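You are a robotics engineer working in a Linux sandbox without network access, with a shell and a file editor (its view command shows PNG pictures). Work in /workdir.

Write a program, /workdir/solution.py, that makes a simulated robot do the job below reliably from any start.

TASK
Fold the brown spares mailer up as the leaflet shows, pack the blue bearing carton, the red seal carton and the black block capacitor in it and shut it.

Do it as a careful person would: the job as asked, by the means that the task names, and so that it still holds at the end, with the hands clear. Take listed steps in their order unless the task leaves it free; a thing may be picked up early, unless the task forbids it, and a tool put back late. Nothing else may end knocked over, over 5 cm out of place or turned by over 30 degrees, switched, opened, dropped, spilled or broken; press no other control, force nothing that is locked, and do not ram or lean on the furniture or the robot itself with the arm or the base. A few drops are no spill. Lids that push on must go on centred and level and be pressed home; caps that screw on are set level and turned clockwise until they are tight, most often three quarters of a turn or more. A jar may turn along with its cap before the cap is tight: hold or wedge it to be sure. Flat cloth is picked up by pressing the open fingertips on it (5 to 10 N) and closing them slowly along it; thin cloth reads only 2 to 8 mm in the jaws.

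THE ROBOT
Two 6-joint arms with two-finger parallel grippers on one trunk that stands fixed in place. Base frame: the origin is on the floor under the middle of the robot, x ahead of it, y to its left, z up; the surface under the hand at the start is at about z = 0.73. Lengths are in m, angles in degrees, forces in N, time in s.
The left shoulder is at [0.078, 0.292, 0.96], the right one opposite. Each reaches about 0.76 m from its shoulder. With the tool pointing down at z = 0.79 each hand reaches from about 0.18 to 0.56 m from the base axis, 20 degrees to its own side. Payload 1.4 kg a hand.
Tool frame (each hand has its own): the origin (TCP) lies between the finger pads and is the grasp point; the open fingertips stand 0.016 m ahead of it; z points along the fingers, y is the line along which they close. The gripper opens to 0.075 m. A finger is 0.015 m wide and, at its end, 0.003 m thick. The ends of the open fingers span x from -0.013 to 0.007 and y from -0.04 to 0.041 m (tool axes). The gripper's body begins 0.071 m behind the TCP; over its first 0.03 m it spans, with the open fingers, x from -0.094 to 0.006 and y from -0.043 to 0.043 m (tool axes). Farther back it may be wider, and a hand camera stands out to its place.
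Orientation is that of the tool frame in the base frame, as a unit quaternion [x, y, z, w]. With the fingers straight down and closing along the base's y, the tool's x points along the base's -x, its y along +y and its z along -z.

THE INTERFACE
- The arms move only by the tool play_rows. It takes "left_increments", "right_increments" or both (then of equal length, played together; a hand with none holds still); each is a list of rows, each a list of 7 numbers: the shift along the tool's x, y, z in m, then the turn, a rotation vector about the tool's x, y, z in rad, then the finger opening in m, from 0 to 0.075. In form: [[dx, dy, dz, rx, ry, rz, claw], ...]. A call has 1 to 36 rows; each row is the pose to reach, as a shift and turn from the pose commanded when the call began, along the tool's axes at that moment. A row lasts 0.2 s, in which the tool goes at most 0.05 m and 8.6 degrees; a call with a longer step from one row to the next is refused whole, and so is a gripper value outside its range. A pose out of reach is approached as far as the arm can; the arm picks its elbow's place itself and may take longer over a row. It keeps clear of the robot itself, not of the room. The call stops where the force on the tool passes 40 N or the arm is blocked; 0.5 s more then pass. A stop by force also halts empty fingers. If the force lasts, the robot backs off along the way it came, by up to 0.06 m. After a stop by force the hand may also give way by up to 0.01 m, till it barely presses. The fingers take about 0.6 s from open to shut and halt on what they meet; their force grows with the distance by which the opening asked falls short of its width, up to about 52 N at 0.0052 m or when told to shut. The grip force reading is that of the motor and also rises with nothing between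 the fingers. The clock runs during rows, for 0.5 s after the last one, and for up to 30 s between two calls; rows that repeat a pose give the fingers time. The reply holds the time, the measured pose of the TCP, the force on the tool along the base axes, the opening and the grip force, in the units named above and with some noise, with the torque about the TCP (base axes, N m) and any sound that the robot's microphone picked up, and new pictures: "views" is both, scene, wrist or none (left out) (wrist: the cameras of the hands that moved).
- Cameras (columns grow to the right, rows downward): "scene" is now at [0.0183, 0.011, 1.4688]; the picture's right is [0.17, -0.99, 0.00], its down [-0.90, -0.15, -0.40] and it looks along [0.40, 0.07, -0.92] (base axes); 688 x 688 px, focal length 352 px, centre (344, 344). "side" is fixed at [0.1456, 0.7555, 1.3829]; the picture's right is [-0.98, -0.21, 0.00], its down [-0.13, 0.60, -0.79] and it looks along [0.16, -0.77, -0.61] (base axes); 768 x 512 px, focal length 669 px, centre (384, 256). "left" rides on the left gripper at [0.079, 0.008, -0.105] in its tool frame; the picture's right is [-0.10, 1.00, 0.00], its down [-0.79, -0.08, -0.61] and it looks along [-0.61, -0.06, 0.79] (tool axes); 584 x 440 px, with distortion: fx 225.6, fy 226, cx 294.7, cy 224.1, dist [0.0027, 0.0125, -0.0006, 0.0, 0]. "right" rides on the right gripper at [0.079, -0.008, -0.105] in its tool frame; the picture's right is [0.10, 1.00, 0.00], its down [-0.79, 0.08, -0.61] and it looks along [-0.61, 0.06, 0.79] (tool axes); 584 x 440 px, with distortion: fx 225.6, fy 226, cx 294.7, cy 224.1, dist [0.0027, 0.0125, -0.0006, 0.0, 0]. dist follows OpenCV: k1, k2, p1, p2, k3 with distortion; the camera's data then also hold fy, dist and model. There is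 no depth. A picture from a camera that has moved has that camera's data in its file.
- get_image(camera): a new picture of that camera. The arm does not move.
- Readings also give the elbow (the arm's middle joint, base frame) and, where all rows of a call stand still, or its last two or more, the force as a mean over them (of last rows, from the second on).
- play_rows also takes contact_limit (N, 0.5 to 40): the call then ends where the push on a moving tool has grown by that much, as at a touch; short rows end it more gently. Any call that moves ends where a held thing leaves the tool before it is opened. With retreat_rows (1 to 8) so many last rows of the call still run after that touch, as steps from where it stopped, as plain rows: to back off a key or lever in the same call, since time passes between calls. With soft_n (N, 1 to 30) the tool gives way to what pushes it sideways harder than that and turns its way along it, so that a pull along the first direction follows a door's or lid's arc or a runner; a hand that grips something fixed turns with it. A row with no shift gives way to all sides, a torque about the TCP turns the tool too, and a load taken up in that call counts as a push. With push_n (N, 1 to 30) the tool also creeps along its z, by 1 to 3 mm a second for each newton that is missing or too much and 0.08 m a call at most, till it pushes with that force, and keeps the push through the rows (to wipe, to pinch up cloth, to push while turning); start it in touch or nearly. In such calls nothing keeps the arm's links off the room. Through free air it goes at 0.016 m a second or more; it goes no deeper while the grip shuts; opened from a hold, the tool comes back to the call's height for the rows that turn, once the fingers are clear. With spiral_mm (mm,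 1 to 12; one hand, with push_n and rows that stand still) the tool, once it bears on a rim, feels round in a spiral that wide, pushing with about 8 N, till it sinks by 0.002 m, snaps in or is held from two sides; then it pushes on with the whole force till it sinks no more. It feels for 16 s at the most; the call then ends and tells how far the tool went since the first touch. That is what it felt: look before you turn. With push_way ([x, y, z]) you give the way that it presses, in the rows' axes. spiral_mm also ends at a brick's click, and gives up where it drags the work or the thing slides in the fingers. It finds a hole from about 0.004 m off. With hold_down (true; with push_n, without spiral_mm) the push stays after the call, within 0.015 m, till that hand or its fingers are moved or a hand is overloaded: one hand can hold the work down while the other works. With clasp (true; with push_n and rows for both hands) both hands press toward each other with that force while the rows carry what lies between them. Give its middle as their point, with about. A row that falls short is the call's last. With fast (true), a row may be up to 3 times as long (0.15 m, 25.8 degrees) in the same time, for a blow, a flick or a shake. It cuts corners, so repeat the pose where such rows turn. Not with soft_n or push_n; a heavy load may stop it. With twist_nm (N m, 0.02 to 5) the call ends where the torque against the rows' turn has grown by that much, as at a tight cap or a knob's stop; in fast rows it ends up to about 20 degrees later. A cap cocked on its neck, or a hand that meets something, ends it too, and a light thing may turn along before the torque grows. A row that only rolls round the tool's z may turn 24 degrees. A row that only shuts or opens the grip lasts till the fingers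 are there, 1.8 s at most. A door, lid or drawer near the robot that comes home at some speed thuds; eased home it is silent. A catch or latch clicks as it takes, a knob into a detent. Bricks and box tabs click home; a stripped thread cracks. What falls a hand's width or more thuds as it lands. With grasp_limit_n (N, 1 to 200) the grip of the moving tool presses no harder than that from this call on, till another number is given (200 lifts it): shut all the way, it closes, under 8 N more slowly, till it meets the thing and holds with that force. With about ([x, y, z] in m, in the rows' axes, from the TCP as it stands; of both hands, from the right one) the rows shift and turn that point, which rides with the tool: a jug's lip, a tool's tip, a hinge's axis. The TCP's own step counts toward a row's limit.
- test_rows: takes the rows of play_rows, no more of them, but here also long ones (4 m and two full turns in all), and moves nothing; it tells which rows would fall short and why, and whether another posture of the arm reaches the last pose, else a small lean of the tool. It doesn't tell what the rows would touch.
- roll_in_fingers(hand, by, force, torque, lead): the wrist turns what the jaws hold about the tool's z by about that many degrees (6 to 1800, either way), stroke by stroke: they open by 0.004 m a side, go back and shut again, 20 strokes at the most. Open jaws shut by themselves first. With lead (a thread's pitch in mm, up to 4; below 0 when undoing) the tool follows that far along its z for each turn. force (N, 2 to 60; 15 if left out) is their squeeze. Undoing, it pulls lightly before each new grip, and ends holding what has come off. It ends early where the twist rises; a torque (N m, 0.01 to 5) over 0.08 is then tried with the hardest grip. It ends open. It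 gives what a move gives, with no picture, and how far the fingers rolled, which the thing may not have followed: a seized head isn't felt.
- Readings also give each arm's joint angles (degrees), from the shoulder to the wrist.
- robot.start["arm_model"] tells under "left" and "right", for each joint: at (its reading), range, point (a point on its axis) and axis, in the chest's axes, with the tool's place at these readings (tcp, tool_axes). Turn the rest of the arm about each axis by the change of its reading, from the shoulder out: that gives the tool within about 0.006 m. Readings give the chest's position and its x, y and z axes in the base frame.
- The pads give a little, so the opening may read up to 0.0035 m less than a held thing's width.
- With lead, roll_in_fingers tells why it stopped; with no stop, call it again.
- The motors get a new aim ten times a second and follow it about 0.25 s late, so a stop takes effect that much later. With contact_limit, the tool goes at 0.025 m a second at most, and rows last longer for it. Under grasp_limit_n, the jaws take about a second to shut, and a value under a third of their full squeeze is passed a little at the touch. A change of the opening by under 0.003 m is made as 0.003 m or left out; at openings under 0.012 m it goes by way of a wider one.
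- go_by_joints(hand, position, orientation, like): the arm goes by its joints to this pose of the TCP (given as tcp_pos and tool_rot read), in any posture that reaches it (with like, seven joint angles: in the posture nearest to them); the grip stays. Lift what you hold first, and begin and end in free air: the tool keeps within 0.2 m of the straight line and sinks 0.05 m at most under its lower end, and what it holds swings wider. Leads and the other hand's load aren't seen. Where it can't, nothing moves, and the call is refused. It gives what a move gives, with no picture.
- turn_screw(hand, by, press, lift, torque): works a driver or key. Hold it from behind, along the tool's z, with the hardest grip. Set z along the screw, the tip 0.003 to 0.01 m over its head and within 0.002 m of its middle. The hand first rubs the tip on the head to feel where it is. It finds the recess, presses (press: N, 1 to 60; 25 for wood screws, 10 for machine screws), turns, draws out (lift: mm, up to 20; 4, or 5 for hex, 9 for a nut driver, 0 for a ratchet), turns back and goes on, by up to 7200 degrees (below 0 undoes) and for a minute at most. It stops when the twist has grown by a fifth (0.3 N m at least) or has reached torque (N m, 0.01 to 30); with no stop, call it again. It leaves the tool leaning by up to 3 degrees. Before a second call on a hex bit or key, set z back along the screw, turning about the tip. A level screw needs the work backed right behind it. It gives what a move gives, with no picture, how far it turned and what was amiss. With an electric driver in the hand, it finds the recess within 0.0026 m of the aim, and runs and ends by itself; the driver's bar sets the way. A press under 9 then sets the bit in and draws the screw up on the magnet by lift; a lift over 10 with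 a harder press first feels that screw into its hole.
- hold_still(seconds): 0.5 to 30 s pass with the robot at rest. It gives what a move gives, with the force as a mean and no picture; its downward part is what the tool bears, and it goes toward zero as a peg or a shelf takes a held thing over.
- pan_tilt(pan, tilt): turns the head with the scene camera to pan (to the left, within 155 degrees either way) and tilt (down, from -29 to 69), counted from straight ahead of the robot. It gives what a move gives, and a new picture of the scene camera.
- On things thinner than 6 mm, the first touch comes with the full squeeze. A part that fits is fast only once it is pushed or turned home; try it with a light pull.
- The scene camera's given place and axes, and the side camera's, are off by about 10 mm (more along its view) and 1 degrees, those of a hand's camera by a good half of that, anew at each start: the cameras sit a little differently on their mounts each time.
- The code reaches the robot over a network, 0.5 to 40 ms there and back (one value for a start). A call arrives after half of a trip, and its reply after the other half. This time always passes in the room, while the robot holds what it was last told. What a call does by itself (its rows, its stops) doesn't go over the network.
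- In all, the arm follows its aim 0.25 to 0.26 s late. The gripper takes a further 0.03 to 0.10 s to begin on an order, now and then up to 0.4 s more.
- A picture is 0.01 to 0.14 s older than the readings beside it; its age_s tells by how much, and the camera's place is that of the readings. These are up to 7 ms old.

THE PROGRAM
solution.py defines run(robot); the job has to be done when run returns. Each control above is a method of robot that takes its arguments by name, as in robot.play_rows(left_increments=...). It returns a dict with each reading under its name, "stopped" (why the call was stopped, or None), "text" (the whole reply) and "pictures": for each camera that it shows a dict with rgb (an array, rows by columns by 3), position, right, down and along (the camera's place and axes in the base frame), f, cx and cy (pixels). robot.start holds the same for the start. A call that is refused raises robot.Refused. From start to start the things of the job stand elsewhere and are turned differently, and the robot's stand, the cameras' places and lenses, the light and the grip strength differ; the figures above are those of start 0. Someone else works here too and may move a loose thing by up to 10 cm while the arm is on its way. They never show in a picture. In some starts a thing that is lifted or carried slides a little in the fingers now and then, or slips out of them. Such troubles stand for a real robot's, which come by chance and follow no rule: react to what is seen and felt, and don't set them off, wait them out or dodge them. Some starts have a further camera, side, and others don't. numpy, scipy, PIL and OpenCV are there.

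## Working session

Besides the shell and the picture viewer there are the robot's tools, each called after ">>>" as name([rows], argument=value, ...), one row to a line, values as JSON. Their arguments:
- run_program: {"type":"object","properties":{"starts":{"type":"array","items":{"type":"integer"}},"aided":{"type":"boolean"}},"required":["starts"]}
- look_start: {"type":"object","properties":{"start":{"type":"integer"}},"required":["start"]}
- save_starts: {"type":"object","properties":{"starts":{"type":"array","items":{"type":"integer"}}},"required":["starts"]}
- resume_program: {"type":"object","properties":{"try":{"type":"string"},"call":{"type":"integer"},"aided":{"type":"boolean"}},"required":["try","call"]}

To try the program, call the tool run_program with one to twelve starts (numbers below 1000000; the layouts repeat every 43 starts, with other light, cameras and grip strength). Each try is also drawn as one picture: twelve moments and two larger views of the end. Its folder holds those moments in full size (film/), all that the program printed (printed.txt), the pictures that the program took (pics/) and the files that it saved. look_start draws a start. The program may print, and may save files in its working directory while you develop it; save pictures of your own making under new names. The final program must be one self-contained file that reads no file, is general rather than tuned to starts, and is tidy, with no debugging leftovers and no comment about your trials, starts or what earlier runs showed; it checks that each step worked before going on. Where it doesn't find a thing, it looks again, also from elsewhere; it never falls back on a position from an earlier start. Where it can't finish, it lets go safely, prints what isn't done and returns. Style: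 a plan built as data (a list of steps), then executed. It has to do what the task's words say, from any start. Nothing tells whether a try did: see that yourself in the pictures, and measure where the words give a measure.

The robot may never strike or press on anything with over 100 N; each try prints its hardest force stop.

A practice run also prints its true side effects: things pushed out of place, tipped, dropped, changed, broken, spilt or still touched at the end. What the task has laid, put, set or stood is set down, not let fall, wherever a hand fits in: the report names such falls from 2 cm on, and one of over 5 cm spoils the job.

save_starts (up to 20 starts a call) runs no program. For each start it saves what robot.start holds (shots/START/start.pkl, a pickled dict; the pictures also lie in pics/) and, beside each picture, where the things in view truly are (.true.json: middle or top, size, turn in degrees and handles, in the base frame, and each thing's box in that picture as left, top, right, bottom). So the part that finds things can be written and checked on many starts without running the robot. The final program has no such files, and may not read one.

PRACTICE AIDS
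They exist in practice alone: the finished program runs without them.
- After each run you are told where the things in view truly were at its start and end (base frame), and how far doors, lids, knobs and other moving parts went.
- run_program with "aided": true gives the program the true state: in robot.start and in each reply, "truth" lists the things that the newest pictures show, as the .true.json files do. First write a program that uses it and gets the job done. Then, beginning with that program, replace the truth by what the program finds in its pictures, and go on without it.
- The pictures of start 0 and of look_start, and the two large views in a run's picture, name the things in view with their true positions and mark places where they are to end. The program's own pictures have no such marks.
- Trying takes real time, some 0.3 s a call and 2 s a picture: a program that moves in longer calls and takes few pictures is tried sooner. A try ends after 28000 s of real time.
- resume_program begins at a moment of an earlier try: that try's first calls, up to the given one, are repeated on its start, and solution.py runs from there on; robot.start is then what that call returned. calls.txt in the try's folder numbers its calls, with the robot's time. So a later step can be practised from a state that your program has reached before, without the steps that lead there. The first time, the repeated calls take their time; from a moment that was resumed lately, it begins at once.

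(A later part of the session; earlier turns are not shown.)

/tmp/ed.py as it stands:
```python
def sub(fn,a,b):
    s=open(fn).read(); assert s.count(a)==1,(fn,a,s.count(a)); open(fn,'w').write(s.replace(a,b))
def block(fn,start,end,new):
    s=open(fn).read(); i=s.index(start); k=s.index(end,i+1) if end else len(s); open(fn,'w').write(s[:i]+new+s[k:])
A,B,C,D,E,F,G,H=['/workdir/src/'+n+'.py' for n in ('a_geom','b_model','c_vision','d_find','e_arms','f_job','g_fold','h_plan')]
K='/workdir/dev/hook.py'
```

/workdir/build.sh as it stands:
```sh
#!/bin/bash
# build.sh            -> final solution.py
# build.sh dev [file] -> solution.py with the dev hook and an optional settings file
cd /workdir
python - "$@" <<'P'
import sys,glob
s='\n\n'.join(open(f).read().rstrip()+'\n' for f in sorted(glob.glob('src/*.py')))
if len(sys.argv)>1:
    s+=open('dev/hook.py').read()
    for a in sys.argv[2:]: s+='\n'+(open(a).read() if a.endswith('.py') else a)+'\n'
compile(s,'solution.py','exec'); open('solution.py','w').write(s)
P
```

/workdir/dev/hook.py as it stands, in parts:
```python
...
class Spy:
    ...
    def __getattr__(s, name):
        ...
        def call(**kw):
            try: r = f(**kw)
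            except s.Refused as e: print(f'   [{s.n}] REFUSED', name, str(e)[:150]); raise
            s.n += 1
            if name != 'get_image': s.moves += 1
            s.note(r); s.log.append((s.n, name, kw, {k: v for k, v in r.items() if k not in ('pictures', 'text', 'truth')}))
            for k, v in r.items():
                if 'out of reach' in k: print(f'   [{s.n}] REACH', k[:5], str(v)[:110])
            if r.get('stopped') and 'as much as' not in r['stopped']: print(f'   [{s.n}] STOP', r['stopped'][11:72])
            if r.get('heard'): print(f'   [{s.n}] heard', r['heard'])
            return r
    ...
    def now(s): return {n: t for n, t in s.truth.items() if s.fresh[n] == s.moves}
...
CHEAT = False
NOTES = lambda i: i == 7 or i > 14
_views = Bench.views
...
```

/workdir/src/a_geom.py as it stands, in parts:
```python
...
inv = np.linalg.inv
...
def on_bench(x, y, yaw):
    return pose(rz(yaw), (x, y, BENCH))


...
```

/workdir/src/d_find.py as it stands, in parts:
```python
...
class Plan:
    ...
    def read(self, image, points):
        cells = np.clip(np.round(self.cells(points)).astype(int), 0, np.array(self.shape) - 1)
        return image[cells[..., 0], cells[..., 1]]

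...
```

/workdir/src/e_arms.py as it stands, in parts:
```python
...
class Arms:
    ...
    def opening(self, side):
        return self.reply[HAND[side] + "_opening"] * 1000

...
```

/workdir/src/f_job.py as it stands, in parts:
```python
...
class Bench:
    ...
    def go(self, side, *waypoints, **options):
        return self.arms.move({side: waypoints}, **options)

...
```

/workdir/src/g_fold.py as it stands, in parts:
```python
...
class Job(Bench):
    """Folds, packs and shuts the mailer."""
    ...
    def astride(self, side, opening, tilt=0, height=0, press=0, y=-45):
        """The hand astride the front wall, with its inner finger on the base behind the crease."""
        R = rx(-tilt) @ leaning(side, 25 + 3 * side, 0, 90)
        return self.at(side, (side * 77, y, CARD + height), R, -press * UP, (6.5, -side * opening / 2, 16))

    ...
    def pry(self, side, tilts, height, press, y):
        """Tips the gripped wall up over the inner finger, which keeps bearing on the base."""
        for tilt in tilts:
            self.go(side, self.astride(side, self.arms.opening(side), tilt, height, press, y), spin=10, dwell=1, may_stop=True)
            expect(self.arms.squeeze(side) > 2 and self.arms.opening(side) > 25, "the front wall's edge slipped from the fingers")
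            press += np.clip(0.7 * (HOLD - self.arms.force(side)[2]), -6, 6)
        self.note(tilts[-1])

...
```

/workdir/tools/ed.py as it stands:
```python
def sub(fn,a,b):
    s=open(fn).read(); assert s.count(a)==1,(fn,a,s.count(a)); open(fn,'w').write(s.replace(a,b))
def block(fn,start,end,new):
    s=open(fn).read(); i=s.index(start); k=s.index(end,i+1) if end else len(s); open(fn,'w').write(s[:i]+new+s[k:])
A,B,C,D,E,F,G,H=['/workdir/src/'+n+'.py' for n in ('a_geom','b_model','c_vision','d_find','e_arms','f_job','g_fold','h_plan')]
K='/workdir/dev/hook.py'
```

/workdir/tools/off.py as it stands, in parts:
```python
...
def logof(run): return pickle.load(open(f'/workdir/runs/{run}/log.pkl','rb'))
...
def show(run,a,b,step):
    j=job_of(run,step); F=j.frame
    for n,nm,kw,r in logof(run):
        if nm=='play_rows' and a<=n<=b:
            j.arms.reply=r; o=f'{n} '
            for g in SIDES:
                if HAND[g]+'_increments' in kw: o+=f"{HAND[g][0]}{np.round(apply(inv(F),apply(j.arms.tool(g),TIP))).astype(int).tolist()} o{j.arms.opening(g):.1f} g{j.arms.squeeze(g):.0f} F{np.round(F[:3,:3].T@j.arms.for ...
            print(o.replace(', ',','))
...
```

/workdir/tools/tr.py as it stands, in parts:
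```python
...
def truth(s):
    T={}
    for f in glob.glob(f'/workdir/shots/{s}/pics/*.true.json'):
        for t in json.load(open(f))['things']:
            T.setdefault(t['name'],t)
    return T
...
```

```bash
cd /workdir; grep -H "force on the tool" runs/{109,116}*/printed.txt | grep -v start99 | grep STOP | cut -c6-60 | head -20;  cat > /tmp/t.py <<'E'
exec(open('/workdir/tools/off.py').read())
for run in ('116_start108','116_start126'):
    L=logof(run)
    for n,nm,kw,r in L:
        if r['stopped'] and 'force on' in r['stopped']: print(run,n,r['stopped'][:90]); show(run,n-5,n+5,8)
E
python /tmp/t.py
```

```text
109_start108/printed.txt:   [111] STOP row 1 (right han
109_start108/printed.txt:   [213] STOP row 7 (right han
109_start108/printed.txt:   [237] STOP row 7 (right han
109_start108/printed.txt:   [261] STOP row 6 (right han
109_start108/printed.txt:   [285] STOP row 7 (right han
109_start110/printed.txt:   [280] STOP row 7 (right han
109_start110/printed.txt:   [304] STOP row 7 (right han
109_start110/printed.txt:   [328] STOP row 7 (right han
109_start110/printed.txt:   [352] STOP row 7 (right han
109_start111/printed.txt:   [132] STOP row 1 (right han
109_start112/printed.txt:   [175] STOP row 1 (right han
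109_start112/printed.txt:   [326] STOP row 8 (right han
109_start112/printed.txt:   [350] STOP row 7 (right han
109_start112/printed.txt:   [374] STOP row 8 (right han
109_start112/printed.txt:   [399] STOP row 7 (right han
109_start116/printed.txt:   [141] STOP row 1 (right han
109_start119/printed.txt:   [153] STOP row 4 (left hand
109_start119/printed.txt:   [332] STOP row 6 (right han
109_start119/printed.txt:   [356] STOP row 7 (right han
109_start119/printed.txt:   [380] STOP row 7 (right han
116_start108 113 stopped in row 1 (right hand): the force on the tool passed its limit at 47 N (the reading
108 l[-75,-81,28] o75.0 g0 F[1,1,0] 
109 l[-71,-83,14] o75.0 g0 F[0,0,0] 
110 l[-262,-100,199] o75.0 g0 F[0,1,0] 
111 r[72,-74,8] o50.2 g14 F[2,-5,14] 
112 r[72,-73,8] o49.5 g17 F[2,-7,15] 
113 r[67,-65,13] o5.3 g4 F[0,2,1] 
116 r[67,-63,13] o2.2 g49 F[0,-1,1] 
117 l[-49,-51,35] o40.0 g0 F[0,1,1] 
118 l[-50,-56,34] o2.2 g56 F[-1,0,2] 
116_start108 322 stopped in row 7 (left hand): the force on the tool changed by as much as was asked; the c
318 l[-385,-89,76] o68.2 g0 F[0,0,0] 
320 l[-388,-93,39] o68.2 g0 F[-1,1,1] 
321 l[-388,-93,37] o68.2 g0 F[1,0,0] 
322 l[-389,-92,5] o68.2 g0 F[0,0,2] 
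325 l[-389,-92,5] o43.8 g11 F[0,0,0] 
326 l[-38,15,44] o43.8 g12 F[-2,-1,-1] 
327 l[-38,17,16] o43.8 g11 F[0,1,0] 
116_start108 328 stopped in row 2 (left hand): the force on the tool changed by as much as was asked; the c
325 l[-389,-92,5] o43.8 g11 F[0,0,0] 
326 l[-38,15,44] o43.8 g12 F[-2,-1,-1] 
327 l[-38,17,16] o43.8 g11 F[0,1,0] 
328 l[-37,17,11] o43.8 g11 F[-1,-2,2] 
331 l[-38,17,12] o48.8 g0 F[0,-1,0] 
332 l[-263,-101,201] o48.8 g0 F[0,-1,0] 
116_start108 343 stopped in row 2 (left hand): the force on the tool changed by as much as was asked; the c
338 l[-322,164,38] o60.7 g0 F[0,1,1] 
339 l[-322,163,7] o60.7 g0 F[0,1,0] 
340 l[-323,163,7] o37.4 g9 F[0,0,1] 
341 l[14,18,45] o37.4 g9 F[-1,-1,0] 
342 l[14,20,15] o37.4 g9 F[-1,0,0] 
343 l[14,20,13] o37.4 g9 F[1,1,1] 
346 l[14,20,13] o43.3 g0 F[0,0,1] 
347 l[-262,-100,200] o43.3 g0 F[1,0,-1] 
116_start108 358 stopped in row 2 (right hand): the force on the tool changed by as much as was asked; the 
353 r[248,142,39] o55.9 g0 F[0,0,-2] 
354 r[248,142,6] o55.9 g0 F[0,-1,0] 
355 r[249,142,6] o31.7 g11 F[0,-1,2] 
356 r[61,18,45] o31.7 g12 F[-1,-1,0] 
357 r[50,20,18] o31.7 g12 F[2,-1,0] 
358 r[52,20,15] o31.7 g12 F[2,1,0] 
361 r[53,20,15] o36.7 g0 F[0,0,-1] 
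362 r[277,-87,199] o36.7 g0 F[0,0,0] 
116_start126 186 stopped in row 1 (right hand): the force on the tool passed its limit at 42 N (the reading
181 l[-71,-79,28] o75.0 g0 F[0,1,-1] 
182 l[-71,-82,14] o75.0 g0 F[0,1,0] 
183 l[-268,-94,199] o75.0 g0 F[0,-1,0] 
184 r[73,-73,9] o49.0 g16 F[2,-5,12] 
185 r[73,-72,10] o48.6 g17 F[2,-6,18] 
186 r[68,-65,15] o23.6 g5 F[2,1,6] 
189 r[66,-58,15] o2.2 g44 F[1,0,1] 
190 l[-49,-53,34] o39.0 g0 F[0,0,1] 
191 l[-49,-55,33] o2.2 g58 F[0,0,0] 
116_start126 455 stopped in row 2 (left hand): the force on the tool changed by as much as was asked; the c
450 l[-227,194,38] o67.8 g0 F[-1,-1,0] 
451 l[-226,194,5] o67.8 g0 F[0,-1,1] 
452 l[-227,194,4] o43.6 g12 F[-1,0,-1] 
453 l[-50,32,46] o43.8 g12 F[1,-1,0] 
454 l[-50,34,17] o43.8 g12 F[0,0,0] 
455 l[-50,34,15] o43.8 g12 F[1,0,1] 
458 l[-50,34,15] o48.8 g0 F[1,0,0] 
459 l[-270,-95,200] o48.8 g0 F[0,-1,0] 
116_start126 470 stopped in row 2 (left hand): the force on the tool changed by as much as was asked; the c
465 l[-397,200,38] o60.8 g0 F[0,0,0] 
466 l[-397,200,7] o60.8 g0 F[0,1,0] 
467 l[-397,200,6] o37.4 g10 F[0,0,1] 
468 l[0,34,46] o37.4 g10 F[1,0,0] 
469 l[-1,36,15] o37.4 g10 F[0,-1,6] 
470 l[-2,37,15] o37.6 g10 F[1,1,1] 
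473 l[-1,37,15] o43.4 g0 F[-1,0,0] 
474 l[-269,-95,199] o43.4 g0 F[0,0,-1] 
```

```bash
cd /workdir; cat > /tmp/e.py <<'E'
exec(open('/workdir/tools/ed.py').read())
sub(G,'''        for tilt in tilts:
            self.go(side, self.astride(side, self.arms.opening(side), tilt''','''        for tilt in takewhile(lambda _: self.arms.opening(side) > 48, tilts):
            self.go(side, self.astride(side, self.arms.opening(side), tilt''')
E
python /tmp/e.py; sed -i 's/^NOTES = lambda i: i == 7 or i > 14/NOTES = lambda i: False/' dev/hook.py; cat >> dev/hook.py <<'E'
_si = Job.sight_inside
def _sit(job, part):
    keep = Job.note; out = []; Job.note = lambda j, tag: out.append(tag)
    try: p = _si(job, part)
    finally: Job.note = keep
    T = job.arms.robot.now(); t = T.get(part.name); m = T.get('m') or job.arms.robot.truth.get('m')
    if t and m: out.append(str(np.round((inv(on_bench(m['centre'][0] * 1e3, m['centre'][1] * 1e3, m['yaw'])) @ on_bench(t['centre'][0] * 1e3, t['centre'][1] * 1e3, t['yaw']))[:2, 3])))
    print('  ', part.name[:3], *out); return p
Job.sight_inside = _sit
E
sed -i "s/if r.get('stopped') and 'as much as' not in r\['stopped'\]: print/if r.get('stopped') and 'as much as' not in r['stopped'] and 'left the tool' not in r['stopped']: print/; s/if r.get('heard'): print/if r.get('heard') and 'click' not in r['heard']: print/" dev/hook.py; ./build.sh dev "VERBOSE=lambda i: False"
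```

```text
(no output)
```

>>> run_program(starts=[215,216,217,218,219,220,221,222,223,224,225,226], aided=true)

```text
start 215: the program ran to its end; ended at 652 s after 482 calls; force stops 0; side effects: none; picture: runs/120_start215/film.png
truly, at the start (base frame, m): brown spares mailer middle [0.31, 0.027, 0.731], turned -28.0 degrees; blue bearing carton middle [0.213, 0.225, 0.738], turned -56.0 degrees; brown spares mailer inside top [0.312, 0.031, 0.733], turned -28.0 degrees; red seal carton middle [0.424, 0.333, 0.74], turned 143.0 degrees; black block capacitor middle [0.219, -0.125, 0.739], turned -113.0 degrees; brown spares mailer tuck flap middle [0.426, 0.24, 0.731], turned to -0.0 degrees (shut 90.0, open 0.0); brown spares mailer left lid wing middle [0.296, 0.222, 0.731], turned to 0.0 degrees (shut 90.0, open 0.0); brown spares mailer lid middle [0.389, 0.172, 0.731], turned to -0.0 degrees (shut 90.0, open 0.0); brown spares mailer front wall middle [0.271, -0.045, 0.731], turned to 0.0 degrees (shut 90.0, open 0.0); brown spares mailer right lid wing middle [0.481, 0.122, 0.731], turned to 0.0 degrees (shut 90.0, open 0.0); brown spares mailer back wall middle [0.35, 0.1, 0.731], turned to -0.0 degrees (shut 90.0, open 0.0); brown spares mailer left back ear middle [0.25, 0.153, 0.731], turned to 0.0 degrees (shut 90.0, open 0.0); brown spares mailer left front ear middle [0.173, 0.009, 0.731], turned to -0.0 degrees (shut 90.0, open 0.0); brown spares mailer right front ear middle [0.37, -0.098, 0.731], turned to -0.0 degrees (shut 90.0, open 0.0); brown spares mailer left outer wall middle [0.2, 0.087, 0.731], turned to -0.0 degrees (shut 90.0, open 0.0); brown spares mailer right outer wall middle [0.42, -0.032, 0.731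], turned to -0.0 degrees (shut 90.0, open 0.0)
truly, at the end (base frame, m): brown spares mailer middle [0.365, -0.003, 0.731], turned -89.0 degrees; blue bearing carton middle [0.365, 0.041, 0.741], turned -1.0 degrees; red seal carton middle [0.369, -0.002, 0.743], turned 176.0 degrees; black block capacitor middle [0.368, -0.047, 0.742], turned -178.0 degrees; brown spares mailer left wall top middle [0.364, 0.087, 0.795], turned to 79.8 degrees (shut 90.0, open 0.0); brown spares mailer right wall top middle [0.367, -0.094, 0.795], turned to 80.3 degrees (shut 90.0, open 0.0); brown spares mailer left front ear middle [0.334, 0.086, 0.762], turned to 89.5 degrees (shut 90.0, open 0.0); brown spares mailer left outer wall middle [0.363, 0.09, 0.763], turned to 89.6 degrees (shut 90.0, open 0.0); brown spares mailer right outer wall middle [0.367, -0.097, 0.763], turned to 89.6 degrees (shut 90.0, open 0.0); brown spares mailer left inner wall middle [0.364, 0.083, 0.765], turned to 99.4 degrees (shut 90.0, open 0.0); brown spares mailer right inner wall middle [0.367, -0.09, 0.765], turned to 98.9 degrees (shut 90.0, open 0.0); brown spares mailer left lid wing middle [0.365, 0.075, 0.769], turned to 99.1 degrees (shut 90.0, open 0.0); brown spares mailer right lid wing middle [0.368, -0.08, 0.77], turned to 103.2 degrees (shut 90.0, open 0.0); brown spares mailer left back ear middle [0.392, 0.087, 0.761], turned to 89.5 degrees (shut 90.0, open 0.0); brown spares mailer right back ear middle [0.396, -0.093, 0.761], turned to 89.5 degrees (shut 90.0, open 0.0); brown spares mailer lid middle [0.366, -0.003, 0.792], turned to 91.4 degrees (shut 90.0, open 0.0)
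truly, parts that move: brown spares mailer tuck flap turns from 90 (shut) to 0 (open) degrees: -0 at the start, -0 to 152 on the way, 88.1 at the end; brown spares mailer left lid wing turns from 90 (shut) to 0 (open) degrees: 0 at the start, -0.9 to 172 on the way, 99.1 at the end; brown spares mailer lid turns from 90 (shut) to 0 (open) degrees: -0 at the start, -0.6 to 91.4 on the way, 91.4 at the end; brown spares mailer front wall turns from 90 (shut) to 0 (open) degrees: 0 at the start, -27.3 to 90.6 on the way, 89.2 at the end; brown spares mailer right lid wing turns from 90 (shut) to 0 (open) degrees: 0 at the start, 0 to 172 on the way, 103.2 at the end; brown spares mailer back wall turns from 90 (shut) to 0 (open) degrees: -0 at the start, -0 to 139 on the way, 91.2 at the end; brown spares mailer left back ear turns from 90 (shut) to 0 (open) degrees: 0 at the start, -0.2 to 169.8 on the way, 89.5 at the end; brown spares mailer left front ear turns from 90 (shut) to 0 (open) degrees: -0 at the start, -0 to 172 on the way, 89.5 at the end
4 [45-57] FAIL 312,28,-28/310,27,-28 :: move the red seal carton aside: the red seal carton slipped out
   blu inside 0.53 [-41.1   4.2] 176
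   red inside 0.45 [10.9  5.3] 176
   bla inside 0.48 [42.9  3.9] -179
UNDONE []

start 216: the program ran to its end; ended at 622 s after 467 calls; force stops 0; side effects: none; picture: runs/120_start216/film.png
truly, at the start (base frame, m): brown spares mailer middle [0.464, -0.034, 0.731], turned -136.0 degrees; blue bearing carton middle [0.558, 0.194, 0.738], turned -126.0 degrees; brown spares mailer inside top [0.467, -0.037, 0.733], turned -136.0 degrees; red seal carton middle [0.648, 0.232, 0.74], turned -124.0 degrees; black block capacitor middle [0.427, -0.297, 0.739], turned -13.0 degrees; brown spares mailer right inner wall middle [0.324, -0.168, 0.731], turned to -0.0 degrees (shut 90.0, open 0.0); brown spares mailer right wall top middle [0.349, -0.145, 0.731], turned to -0.0 degrees (shut 90.0, open 0.0); brown spares mailer right outer wall middle [0.374, -0.121, 0.731], turned to -0.0 degrees (shut 90.0, open 0.0); brown spares mailer right front ear middle [0.327, -0.053, 0.731], turned to -0.0 degrees (shut 90.0, open 0.0); brown spares mailer left front ear middle [0.489, 0.102, 0.731], turned to -0.0 degrees (shut 90.0, open 0.0); brown spares mailer front wall middle [0.407, 0.025, 0.731], turned to 0.0 degrees (shut 90.0, open 0.0); brown spares mailer right back ear middle [0.439, -0.171, 0.731], turned to 0.0 degrees (shut 90.0, open 0.0); brown spares mailer left outer wall middle [0.555, 0.052, 0.731], turned to -0.0 degrees (shut 90.0, open 0.0); large former block middle [0.42, 0.44, 0.736], turned -8.0 degrees; brown spares mailer right lid wing middle [0.502, -0.226, 0.731], turned to 0.0 degrees (shut 90.0, open 0.0); brown spares mailer back wall middle [0.522, -0.095, 0.731], turned to -0.0 degrees (shut 90.0, open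 0.0)
truly, at the end (base frame, m): brown spares mailer middle [0.374, -0.006, 0.731], turned -86.0 degrees; blue bearing carton middle [0.372, 0.039, 0.741], turned -86.0 degrees; brown spares mailer inside top [0.378, -0.005, 0.733], turned -86.0 degrees; red seal carton middle [0.376, -0.007, 0.743], turned -88.0 degrees; black block capacitor middle [0.375, -0.054, 0.742], turned 3.0 degrees; brown spares mailer right wall top middle [0.38, -0.096, 0.795], turned to 81.0 degrees (shut 90.0, open 0.0); brown spares mailer left wall top middle [0.368, 0.084, 0.795], turned to 80.0 degrees (shut 90.0, open 0.0); brown spares mailer right front ear middle [0.351, -0.098, 0.762], turned to 89.5 degrees (shut 90.0, open 0.0); brown spares mailer right outer wall middle [0.38, -0.099, 0.763], turned to 89.6 degrees (shut 90.0, open 0.0); brown spares mailer left front ear middle [0.339, 0.082, 0.762], turned to 89.5 degrees (shut 90.0, open 0.0); brown spares mailer right inner wall middle [0.38, -0.092, 0.765], turned to 98.2 degrees (shut 90.0, open 0.0); brown spares mailer left outer wall middle [0.368, 0.088, 0.763], turned to 89.6 degrees (shut 90.0, open 0.0); brown spares mailer right lid wing middle [0.381, -0.082, 0.77], turned to 103.2 degrees (shut 90.0, open 0.0); brown spares mailer left inner wall middle [0.368, 0.081, 0.765], turned to 99.3 degrees (shut 90.0, open 0.0); brown spares mailer left lid wing middle [0.37, 0.073, 0.77], turned to 98.7 degrees (shut 90.0, open 0.0); brown spares mailer left back ear middle [0.396, 0.086, 0.761], turned to 89.5 degrees (shut 90.0, open 0.0)
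truly, parts that move: brown spares mailer right inner wall turns from 90 (shut) to 0 (open) degrees: -0 at the start, -0 to 109.4 on the way, 98.2 at the end; brown spares mailer right wall top turns from 90 (shut) to 0 (open) degrees: -0 at the start, -0.1 to 98.2 on the way, 81 at the end; brown spares mailer right outer wall turns from 90 (shut) to 0 (open) degrees: -0 at the start, -0 to 90.4 on the way, 89.6 at the end; brown spares mailer right front ear turns from 90 (shut) to 0 (open) degrees: -0 at the start, -0 to 172 on the way, 89.5 at the end; brown spares mailer left front ear turns from 90 (shut) to 0 (open) degrees: -0 at the start, -0 to 172 on the way, 89.5 at the end; brown spares mailer front wall turns from 90 (shut) to 0 (open) degrees: 0 at the start, -26.8 to 90.7 on the way, 89.2 at the end; brown spares mailer right back ear turns from 90 (shut) to 0 (open) degrees: 0 at the start, 0 to 169.4 on the way, 89.4 at the end; brown spares mailer left outer wall turns from 90 (shut) to 0 (open) degrees: -0 at the start, -4.3 to 90.4 on the way, 89.6 at the end
   blu inside 0.56 [-41.    0.7] 90
   red inside 0.47 [ 1. -1.] 95
   bla inside 0.25 [45.  -0.7] 175
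UNDONE []

start 217: the program ran to its end; ended at 675 s after 497 calls; force stops 2, the hardest at 41 N; side effects: none; picture: runs/120_start217/film.png
truly, at the start (base frame, m): brown spares mailer middle [0.403, 0.047, 0.731], turned 176.0 degrees; blue bearing carton middle [0.493, 0.26, 0.738], turned -147.0 degrees; brown spares mailer inside top [0.402, 0.043, 0.733], turned 176.0 degrees; red seal carton middle [0.365, 0.289, 0.74], turned -107.0 degrees; black block capacitor middle [0.39, -0.307, 0.739], turned 144.0 degrees; brown spares mailer right back ear middle [0.284, -0.026, 0.731], turned to 0.0 degrees (shut 90.0, open 0.0); brown spares mailer right lid wing middle [0.286, -0.109, 0.731], turned to 0.0 degrees (shut 90.0, open 0.0); brown spares mailer back wall middle [0.397, -0.036, 0.731], turned to -0.0 degrees (shut 90.0, open 0.0); brown spares mailer lid middle [0.391, -0.117, 0.731], turned to -0.0 degrees (shut 90.0, open 0.0); brown spares mailer right outer wall middle [0.278, 0.056, 0.731], turned to -0.0 degrees (shut 90.0, open 0.0); brown spares mailer right wall top middle [0.243, 0.059, 0.731], turned to -0.0 degrees (shut 90.0, open 0.0); brown spares mailer tuck flap middle [0.385, -0.194, 0.731], turned to -0.0 degrees (shut 90.0, open 0.0); brown spares mailer right inner wall middle [0.209, 0.061, 0.731], turned to -0.0 degrees (shut 90.0, open 0.0); brown spares mailer right front ear middle [0.296, 0.137, 0.731], turned to -0.0 degrees (shut 90.0, open 0.0); brown spares mailer left back ear middle [0.509, -0.042, 0.731], turned to 0.0 degrees (shut 90.0, open 0.0); brown spares mailer left lid wing middle [0.495, -0.124, 0.731], turned to 0.0 degrees (shut 90.0, open 0.0)
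truly, at the end (base frame, m): brown spares mailer middle [0.366, -0.009, 0.731], turned -91.0 degrees; blue bearing carton middle [0.363, 0.034, 0.741], turned 179.0 degrees; red seal carton middle [0.366, -0.009, 0.743], turned -5.0 degrees; black block capacitor middle [0.363, -0.057, 0.742], turned -180.0 degrees; brown spares mailer right wall top middle [0.365, -0.1, 0.795], turned to 80.9 degrees (shut 90.0, open 0.0); brown spares mailer left wall top middle [0.368, 0.081, 0.795], turned to 80.2 degrees (shut 90.0, open 0.0); brown spares mailer right front ear middle [0.336, -0.099, 0.762], turned to 89.5 degrees (shut 90.0, open 0.0); brown spares mailer left front ear middle [0.338, 0.081, 0.762], turned to 89.5 degrees (shut 90.0, open 0.0); brown spares mailer right outer wall middle [0.365, -0.103, 0.763], turned to 89.6 degrees (shut 90.0, open 0.0); brown spares mailer left outer wall middle [0.368, 0.084, 0.763], turned to 89.6 degrees (shut 90.0, open 0.0); brown spares mailer right inner wall middle [0.365, -0.096, 0.765], turned to 98.4 degrees (shut 90.0, open 0.0); brown spares mailer left inner wall middle [0.368, 0.077, 0.765], turned to 99.1 degrees (shut 90.0, open 0.0); brown spares mailer left lid wing middle [0.369, 0.068, 0.77], turned to 101.6 degrees (shut 90.0, open 0.0); brown spares mailer right lid wing middle [0.366, -0.086, 0.77], turned to 103.2 degrees (shut 90.0, open 0.0); brown spares mailer left back ear middle [0.396, 0.08, 0.761], turned to 89.5 degrees (shut 90.0, open 0.0); brown spares mailer lid middle [0.367, -0.009, 0.792], turned to 91.4 degrees (shut 90.0, open 0.0)
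truly, parts that move: brown spares mailer right back ear turns from 90 (shut) to 0 (open) degrees: 0 at the start, 0 to 170.3 on the way, 89.4 at the end; brown spares mailer right lid wing turns from 90 (shut) to 0 (open) degrees: 0 at the start, -15.3 to 172 on the way, 103.2 at the end; brown spares mailer back wall turns from 90 (shut) to 0 (open) degrees: -0 at the start, -0 to 138.8 on the way, 91.2 at the end; brown spares mailer lid turns from 90 (shut) to 0 (open) degrees: -0 at the start, -9.8 to 91.5 on the way, 91.4 at the end; brown spares mailer right outer wall turns from 90 (shut) to 0 (open) degrees: -0 at the start, -0 to 90.4 on the way, 89.6 at the end; brown spares mailer right wall top turns from 90 (shut) to 0 (open) degrees: -0 at the start, -0 to 98 on the way, 80.9 at the end; brown spares mailer tuck flap turns from 90 (shut) to 0 (open) degrees: -0 at the start, -0 to 147.9 on the way, 88.1 at the end; brown spares mailer right inner wall turns from 90 (shut) to 0 (open) degrees: -0 at the start, -0 to 110.3 on the way, 98.4 at the end
   [79] STOP row 5 (right hand): the force on the tool passed its limit at
   [177] STOP row 3 (right hand): the force on the tool passed its limit at
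   blu inside 0.61 [-41.   -1.1] 90
   red inside 0.56 [ 5. -1.] 95
   bla inside 0.49 [45.   0.8] 180
UNDONE []

start 218: the program ran to its end; ended at 602 s after 443 calls; force stops 0; side effects: none; picture: runs/120_start218/film.png
truly, at the start (base frame, m): brown spares mailer middle [0.405, -0.095, 0.731], turned -55.0 degrees; blue bearing carton middle [0.616, 0.19, 0.738], turned 74.0 degrees; brown spares mailer inside top [0.408, -0.093, 0.733], turned -55.0 degrees; red seal carton middle [0.418, 0.234, 0.74], turned 129.0 degrees; black block capacitor middle [0.382, -0.359, 0.739], turned -150.0 degrees; brown spares mailer left inner wall middle [0.294, 0.064, 0.731], turned to -0.0 degrees (shut 90.0, open 0.0); brown spares mailer left wall top middle [0.314, 0.036, 0.731], turned to -0.0 degrees (shut 90.0, open 0.0); brown spares mailer front wall middle [0.337, -0.142, 0.731], turned to 0.0 degrees (shut 90.0, open 0.0); brown spares mailer left outer wall middle [0.333, 0.008, 0.731], turned to -0.0 degrees (shut 90.0, open 0.0); brown spares mailer right front ear middle [0.402, -0.234, 0.731], turned to -0.0 degrees (shut 90.0, open 0.0); brown spares mailer left back ear middle [0.408, 0.044, 0.731], turned to 0.0 degrees (shut 90.0, open 0.0); brown spares mailer left front ear middle [0.274, -0.049, 0.731], turned to -0.0 degrees (shut 90.0, open 0.0); brown spares mailer right outer wall middle [0.476, -0.198, 0.731], turned to -0.0 degrees (shut 90.0, open 0.0); brown spares mailer left lid wing middle [0.48, 0.085, 0.731], turned to 0.0 degrees (shut 90.0, open 0.0); brown spares mailer right wall top middle [0.496, -0.226, 0.731], turned to -0.0 degrees (shut 90.0, open 0.0); brown spares mailer right inner wall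 middle [0.516, -0.254, 0.731], turned to -0.0 degrees (shut 90.0, open 0.0)
truly, at the end (base frame, m): brown spares mailer middle [0.368, -0.002, 0.731], turned -86.0 degrees; blue bearing carton middle [0.362, 0.043, 0.741], turned 94.0 degrees; brown spares mailer inside top [0.372, -0.001, 0.733], turned -86.0 degrees; black block capacitor middle [0.368, -0.047, 0.742], turned -177.0 degrees; brown spares mailer left wall top middle [0.362, 0.088, 0.795], turned to 79.9 degrees (shut 90.0, open 0.0); brown spares mailer right wall top middle [0.373, -0.092, 0.795], turned to 80.2 degrees (shut 90.0, open 0.0); brown spares mailer left front ear middle [0.333, 0.086, 0.762], turned to 89.5 degrees (shut 90.0, open 0.0); brown spares mailer right outer wall middle [0.374, -0.095, 0.763], turned to 89.6 degrees (shut 90.0, open 0.0); brown spares mailer left outer wall middle [0.362, 0.092, 0.763], turned to 89.6 degrees (shut 90.0, open 0.0); brown spares mailer right inner wall middle [0.373, -0.088, 0.765], turned to 99.1 degrees (shut 90.0, open 0.0); brown spares mailer left inner wall middle [0.362, 0.085, 0.765], turned to 99.4 degrees (shut 90.0, open 0.0); brown spares mailer left lid wing middle [0.364, 0.077, 0.77], turned to 98.8 degrees (shut 90.0, open 0.0); brown spares mailer right lid wing middle [0.374, -0.078, 0.77], turned to 103.2 degrees (shut 90.0, open 0.0); brown spares mailer left back ear middle [0.39, 0.09, 0.761], turned to 89.5 degrees (shut 90.0, open 0.0); large former block middle [0.37, 0.44, 0.736], turned -8.0 degrees; brown spares mailer front wall middle [0.316, -0.005, 0.763], turned to 89.2 degrees (shut 90.0, open 0.0)
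truly, parts that move: brown spares mailer left inner wall turns from 90 (shut) to 0 (open) degrees: -0 at the start, -0 to 111.5 on the way, 99.4 at the end; brown spares mailer left wall top turns from 90 (shut) to 0 (open) degrees: -0 at the start, -0.1 to 98 on the way, 79.9 at the end; brown spares mailer front wall turns from 90 (shut) to 0 (open) degrees: 0 at the start, -28.5 to 90.3 on the way, 89.2 at the end; brown spares mailer left outer wall turns from 90 (shut) to 0 (open) degrees: -0 at the start, -4.8 to 90.4 on the way, 89.6 at the end; brown spares mailer right front ear turns from 90 (shut) to 0 (open) degrees: -0 at the start, -0 to 172 on the way, 89.5 at the end; brown spares mailer left back ear turns from 90 (shut) to 0 (open) degrees: 0 at the start, -0.4 to 167.9 on the way, 89.5 at the end; brown spares mailer left front ear turns from 90 (shut) to 0 (open) degrees: -0 at the start, -0 to 172 on the way, 89.5 at the end; brown spares mailer right outer wall turns from 90 (shut) to 0 (open) degrees: -0 at the start, -0 to 90.4 on the way, 89.6 at the end
   blu inside 0.51 [-43.    0.9] 90
   red inside 0.47 [ 3. -1.] 90
   bla inside 0.47 [43.   1.4] -179
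UNDONE []

start 219: the program ran to its end; ended at 625 s after 463 calls; force stops 0; side effects: pk mailer on the floor; pk bearing on the floor; picture: runs/120_start219/film.png
truly, at the start (base frame, m): brown spares mailer middle [0.472, 0.034, 0.731], turned 43.0 degrees; blue bearing carton middle [0.61, 0.291, 0.738], turned 53.0 degrees; brown spares mailer inside top [0.469, 0.037, 0.733], turned 43.0 degrees; red seal carton middle [0.694, 0.228, 0.74], turned 86.0 degrees; black block capacitor middle [0.423, -0.204, 0.739], turned 60.0 degrees; brown spares mailer left inner wall middle [0.329, -0.097, 0.731], turned to -0.0 degrees (shut 90.0, open 0.0); brown spares mailer left wall top middle [0.354, -0.074, 0.731], turned to -0.0 degrees (shut 90.0, open 0.0); brown spares mailer left outer wall middle [0.38, -0.05, 0.731], turned to -0.0 degrees (shut 90.0, open 0.0); brown spares mailer tuck flap middle [0.308, 0.213, 0.731], turned to -0.0 degrees (shut 90.0, open 0.0); brown spares mailer left front ear middle [0.444, -0.102, 0.731], turned to -0.0 degrees (shut 90.0, open 0.0); brown spares mailer lid middle [0.361, 0.155, 0.731], turned to -0.0 degrees (shut 90.0, open 0.0); brown spares mailer left back ear middle [0.334, 0.018, 0.731], turned to 0.0 degrees (shut 90.0, open 0.0); brown spares mailer right lid wing middle [0.438, 0.226, 0.731], turned to 0.0 degrees (shut 90.0, open 0.0); brown spares mailer left lid wing middle [0.284, 0.084, 0.731], turned to -0.0 degrees (shut 90.0, open 0.0); brown spares mailer back wall middle [0.416, 0.095, 0.731], turned to -0.0 degrees (shut 90.0, open 0.0); brown spares mailer right back ear middle [0.5, 0.17, 0.731], turned to 0.0 degrees (shut 90.0, open 0.0)
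truly, at the end (base frame, m): brown spares mailer middle [0.331, -0.025, 0.088], turned -29.0 degrees; blue bearing carton middle [0.63, -0.217, 0.022], turned 93.0 degrees; red seal carton middle [0.364, -0.039, 0.032], turned 151.0 degrees; black block capacitor middle [0.393, -0.035, 0.739], turned 178.0 degrees; large former block middle [0.47, 0.54, 0.736], turned -8.0 degrees
truly, parts that move: brown spares mailer left inner wall turns from 90 (shut) to 0 (open) degrees: -0 at the start, -0 to 110.7 on the way, 99.6 at the end; brown spares mailer left wall top turns from 90 (shut) to 0 (open) degrees: -0 at the start, -0.1 to 98.1 on the way, 79.6 at the end; brown spares mailer left outer wall turns from 90 (shut) to 0 (open) degrees: -0 at the start, -5.1 to 90.4 on the way, 89.6 at the end; brown spares mailer tuck flap turns from 90 (shut) to 0 (open) degrees: -0 at the start, -0 to 0.4 on the way, 0.4 at the end; brown spares mailer left front ear turns from 90 (shut) to 0 (open) degrees: -0 at the start, -0 to 172 on the way, 89.5 at the end; brown spares mailer lid turns from 90 (shut) to 0 (open) degrees: -0 at the start, -0.9 to 2.7 on the way, -0.1 at the end; brown spares mailer left back ear turns from 90 (shut) to 0 (open) degrees: 0 at the start, -0.2 to 169 on the way, 89.5 at the end; brown spares mailer right lid wing turns from 90 (shut) to 0 (open) degrees: 0 at the start, 0 to 1.4 on the way, 1.4 at the end
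   blu inside 0.53 [-41.    2.7] 90
   red inside 0.51 [3. 1.] 175
   [398] heard thud
   bla inside 0.80 [39.   1.1] 175
22 [404-412] FAIL 385,9,-91/331,-25,-29,t69 lid1 :: hold the lid: the left hand missed the lid
22 [418-426] FAIL 370,6,-89/331,-25,-29,t69 lid0 :: hold the lid: the left hand missed the front wall
22 [432-440] FAIL 372,13,-90/331,-25,-29,t69 lid2 :: hold the lid: the left hand missed the front wall
22 [446-454] FAIL 373,25,-91/331,-25,-29,t69 lid1 :: hold the lid: the left hand missed the front wall
UNDONE ['hold the lid']

start 220: the program ran to its end; ended at 581 s after 431 calls; force stops 0; side effects: none; picture: runs/120_start220/film.png
truly, at the start (base frame, m): brown spares mailer middle [0.219, 0.015, 0.731], turned -90.0 degrees; blue bearing carton middle [0.466, 0.137, 0.738], turned -54.0 degrees; brown spares mailer inside top [0.223, 0.015, 0.733], turned -90.0 degrees; red seal carton middle [0.366, 0.256, 0.74], turned 113.0 degrees; black block capacitor middle [0.304, -0.255, 0.739], turned 109.0 degrees; brown spares mailer right back ear middle [0.301, -0.097, 0.731], turned to 0.0 degrees (shut 90.0, open 0.0); brown spares mailer right lid wing middle [0.384, -0.09, 0.731], turned to 0.0 degrees (shut 90.0, open 0.0); brown spares mailer right outer wall middle [0.22, -0.11, 0.731], turned to -0.0 degrees (shut 90.0, open 0.0); brown spares mailer right wall top middle [0.22, -0.145, 0.731], turned to -0.0 degrees (shut 90.0, open 0.0); brown spares mailer right inner wall middle [0.22, -0.179, 0.731], turned to -0.0 degrees (shut 90.0, open 0.0); brown spares mailer back wall middle [0.303, 0.015, 0.731], turned to -0.0 degrees (shut 90.0, open 0.0); brown spares mailer lid middle [0.384, 0.015, 0.731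], turned to -0.0 degrees (shut 90.0, open 0.0); brown spares mailer left wall top middle [0.219, 0.175, 0.731], turned to -0.0 degrees (shut 90.0, open 0.0); brown spares mailer left inner wall middle [0.219, 0.209, 0.731], turned to -0.0 degrees (shut 90.0, open 0.0); brown spares mailer left back ear middle [0.301, 0.128, 0.731], turned to 0.0 degrees (shut 90.0, open 0.0); brown spares mailer left outer wall middle [0.219, 0.14, 0.731], turned to -0.0 degrees (shut 90.0, open 0.0)
truly, at the end (base frame, m): brown spares mailer middle [0.377, -0.025, 0.731], turned -91.0 degrees; blue bearing carton middle [0.377, 0.02, 0.741], turned -92.0 degrees; brown spares mailer inside top [0.381, -0.025, 0.733], turned -91.0 degrees; red seal carton middle [0.381, -0.023, 0.743], turned 84.0 degrees; black block capacitor middle [0.376, -0.071, 0.742], turned 177.0 degrees; brown spares mailer right wall top middle [0.376, -0.115, 0.795], turned to 80.6 degrees (shut 90.0, open 0.0); brown spares mailer left wall top middle [0.379, 0.066, 0.795], turned to 80.4 degrees (shut 90.0, open 0.0); brown spares mailer right front ear middle [0.347, -0.114, 0.762], turned to 89.5 degrees (shut 90.0, open 0.0); brown spares mailer right outer wall middle [0.376, -0.118, 0.763], turned to 89.6 degrees (shut 90.0, open 0.0); brown spares mailer left front ear middle [0.35, 0.066, 0.762], turned to 89.5 degrees (shut 90.0, open 0.0); brown spares mailer right inner wall middle [0.376, -0.111, 0.765], turned to 98.7 degrees (shut 90.0, open 0.0); brown spares mailer right lid wing middle [0.378, -0.101, 0.77], turned to 103.2 degrees (shut 90.0, open 0.0); brown spares mailer left outer wall middle [0.379, 0.069, 0.763], turned to 89.6 degrees (shut 90.0, open 0.0); brown spares mailer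 left inner wall middle [0.379, 0.062, 0.765], turned to 98.8 degrees (shut 90.0, open 0.0); brown spares mailer left lid wing middle [0.38, 0.054, 0.77], turned to 99.1 degrees (shut 90.0, open 0.0); brown spares mailer right back ear middle [0.404, -0.115, 0.761], turned to 89.5 degrees (shut 90.0, open 0.0)
truly, parts that move: brown spares mailer right back ear turns from 90 (shut) to 0 (open) degrees: 0 at the start, 0 to 169.2 on the way, 89.5 at the end; brown spares mailer right lid wing turns from 90 (shut) to 0 (open) degrees: 0 at the start, 0 to 172 on the way, 103.2 at the end; brown spares mailer right outer wall turns from 90 (shut) to 0 (open) degrees: -0 at the start, -0 to 90.4 on the way, 89.6 at the end; brown spares mailer right wall top turns from 90 (shut) to 0 (open) degrees: -0 at the start, -0 to 98.2 on the way, 80.6 at the end; brown spares mailer right inner wall turns from 90 (shut) to 0 (open) degrees: -0 at the start, -0 to 111 on the way, 98.7 at the end; brown spares mailer back wall turns from 90 (shut) to 0 (open) degrees: -0 at the start, -0 to 139.2 on the way, 91.2 at the end; brown spares mailer lid turns from 90 (shut) to 0 (open) degrees: -0 at the start, -1.6 to 91.5 on the way, 91.5 at the end; brown spares mailer left wall top turns from 90 (shut) to 0 (open) degrees: -0 at the start, -0.1 to 98.2 on the way, 80.4 at the end
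   blu inside 0.56 [-41.   -1.3] 90
   red inside 0.63 [7. 1.] 90
   bla inside 0.46 [45.  -0.8] -180
UNDONE []

start 221: the program ran to its end; ended at 637 s after 469 calls; force stops 1, the hardest at 40 N; side effects: none; picture: runs/120_start221/film.png
truly, at the start (base frame, m): brown spares mailer middle [0.312, -0.058, 0.731], turned -74.0 degrees; blue bearing carton middle [0.412, 0.263, 0.738], turned -47.0 degrees; brown spares mailer inside top [0.316, -0.057, 0.733], turned -74.0 degrees; red seal carton middle [0.45, 0.169, 0.74], turned 80.0 degrees; black block capacitor middle [0.291, -0.366, 0.739], turned -10.0 degrees; brown spares mailer right outer wall middle [0.347, -0.178, 0.731], turned to -0.0 degrees (shut 90.0, open 0.0); brown spares mailer left wall top middle [0.267, 0.095, 0.731], turned to -0.0 degrees (shut 90.0, open 0.0); brown spares mailer left back ear middle [0.359, 0.073, 0.731], turned to 0.0 degrees (shut 90.0, open 0.0); brown spares mailer right back ear middle [0.422, -0.143, 0.731], turned to 0.0 degrees (shut 90.0, open 0.0); brown spares mailer left outer wall middle [0.277, 0.062, 0.731], turned to -0.0 degrees (shut 90.0, open 0.0); brown spares mailer right wall top middle [0.357, -0.211, 0.731], turned to -0.0 degrees (shut 90.0, open 0.0); brown spares mailer left inner wall middle [0.258, 0.128, 0.731], turned to -0.0 degrees (shut 90.0, open 0.0); brown spares mailer right inner wall middle [0.367, -0.244, 0.731], turned to -0.0 degrees (shut 90.0, open 0.0); brown spares mailer right front ear middle [0.265, -0.189, 0.731], turned to -0.0 degrees (shut 90.0, open 0.0); brown spares mailer back wall middle [0.392, -0.035, 0.731], turned to -0.0 degrees (shut 90.0, open 0.0); brown spares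 mailer left lid wing middle [0.44, 0.089, 0.731], turned to 0.0 degrees (shut 90.0, open 0.0)
truly, at the end (base frame, m): brown spares mailer middle [0.38, 0.003, 0.731], turned -87.0 degrees; brown spares mailer inside top [0.384, 0.003, 0.733], turned -87.0 degrees; black block capacitor middle [0.382, -0.046, 0.742], turned 3.0 degrees; brown spares mailer left wall top middle [0.376, 0.093, 0.795], turned to 80.2 degrees (shut 90.0, open 0.0); brown spares mailer right wall top middle [0.384, -0.087, 0.795], turned to 79.8 degrees (shut 90.0, open 0.0); brown spares mailer left front ear middle [0.347, 0.092, 0.762], turned to 89.5 degrees (shut 90.0, open 0.0); brown spares mailer left outer wall middle [0.376, 0.096, 0.763], turned to 89.6 degrees (shut 90.0, open 0.0); brown spares mailer right outer wall middle [0.384, -0.091, 0.763], turned to 89.6 degrees (shut 90.0, open 0.0); brown spares mailer left inner wall middle [0.376, 0.089, 0.765], turned to 99.0 degrees (shut 90.0, open 0.0); brown spares mailer right inner wall middle [0.384, -0.084, 0.765], turned to 99.5 degrees (shut 90.0, open 0.0); brown spares mailer left lid wing middle [0.378, 0.08, 0.77], turned to 101.5 degrees (shut 90.0, open 0.0); brown spares mailer right lid wing middle [0.385, -0.074, 0.77], turned to 103.2 degrees (shut 90.0, open 0.0); brown spares mailer left back ear middle [0.404, 0.094, 0.761], turned to 89.5 degrees (shut 90.0, open 0.0); large former block middle [0.27, 0.49, 0.736], turned -8.0 degrees; brown spares mailer lid middle [0.38, 0.003, 0.792], turned to 91.4 degrees (shut 90.0, open 0.0); brown spares mailer front wall middle [0.328, 0.001, 0.763], turned to 89.2 degrees (shut 90.0, open 0.0)
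truly, parts that move: brown spares mailer right outer wall turns from 90 (shut) to 0 (open) degrees: -0 at the start, -0 to 90.4 on the way, 89.6 at the end; brown spares mailer left wall top turns from 90 (shut) to 0 (open) degrees: -0 at the start, -0.1 to 98.2 on the way, 80.2 at the end; brown spares mailer left back ear turns from 90 (shut) to 0 (open) degrees: 0 at the start, 0 to 170.9 on the way, 89.5 at the end; brown spares mailer right back ear turns from 90 (shut) to 0 (open) degrees: 0 at the start, 0 to 171.1 on the way, 89.5 at the end; brown spares mailer left outer wall turns from 90 (shut) to 0 (open) degrees: -0 at the start, -4.6 to 90.4 on the way, 89.6 at the end; brown spares mailer right wall top turns from 90 (shut) to 0 (open) degrees: -0 at the start, -0.1 to 99 on the way, 79.8 at the end; brown spares mailer left inner wall turns from 90 (shut) to 0 (open) degrees: -0 at the start, -0 to 111.3 on the way, 99 at the end; brown spares mailer right inner wall turns from 90 (shut) to 0 (open) degrees: -0 at the start, -0 to 111.8 on the way, 99.5 at the end
5 [54-65] FAIL 311,-61,-74/312,-58,-74 :: move the black block capacitor aside: the hand missed the black block capacitor
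   [69] REACH right row 3 (row 3: joint 6 at its end (1 is at the shoulder); short by 0.01 m and 0.0 degrees)
   [158] STOP row 1 (right hand): the force on the tool passed its limit at
   blu inside 0.54 [-41.   -1.1] 90
   red inside 0.36 [ 5. -3.] 95
   bla inside 0.34 [47.  -0.8] -180
UNDONE []

start 222: the program ran to its end; ended at 653 s after 475 calls; force stops 0; side effects: none; picture: runs/120_start222/film.png
truly, at the start (base frame, m): brown spares mailer middle [0.416, -0.195, 0.731], turned -22.0 degrees; blue bearing carton middle [0.317, 0.167, 0.738], turned 87.0 degrees; brown spares mailer inside top [0.417, -0.191, 0.733], turned -22.0 degrees; red seal carton middle [0.533, 0.127, 0.74], turned 5.0 degrees; black block capacitor middle [0.619, -0.389, 0.739], turned 124.0 degrees; brown spares mailer front wall middle [0.385, -0.272, 0.731], turned to 0.0 degrees (shut 90.0, open 0.0); brown spares mailer left front ear middle [0.281, -0.229, 0.731], turned to -0.0 degrees (shut 90.0, open 0.0); brown spares mailer left outer wall middle [0.3, -0.148, 0.731], turned to -0.0 degrees (shut 90.0, open 0.0); brown spares mailer left lid wing middle [0.379, -0.003, 0.731], turned to 0.0 degrees (shut 90.0, open 0.0); brown spares mailer back wall middle [0.447, -0.117, 0.731], turned to -0.0 degrees (shut 90.0, open 0.0); brown spares mailer left wall top middle [0.267, -0.136, 0.731], turned to -0.0 degrees (shut 90.0, open 0.0); brown spares mailer left back ear middle [0.341, -0.077, 0.731], turned to 0.0 degrees (shut 90.0, open 0.0); brown spares mailer right front ear middle [0.49, -0.312, 0.731], turned to -0.0 degrees (shut 90.0, open 0.0); brown spares mailer right outer wall middle [0.532, -0.241, 0.731], turned to -0.0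 degrees (shut 90.0, open 0.0); brown spares mailer left inner wall middle [0.236, -0.123, 0.731], turned to -0.0 degrees (shut 90.0, open 0.0); brown spares mailer right back ear middle [0.551, -0.16, 0.731], turned to 0.0 degrees (shut 90.0, open 0.0)
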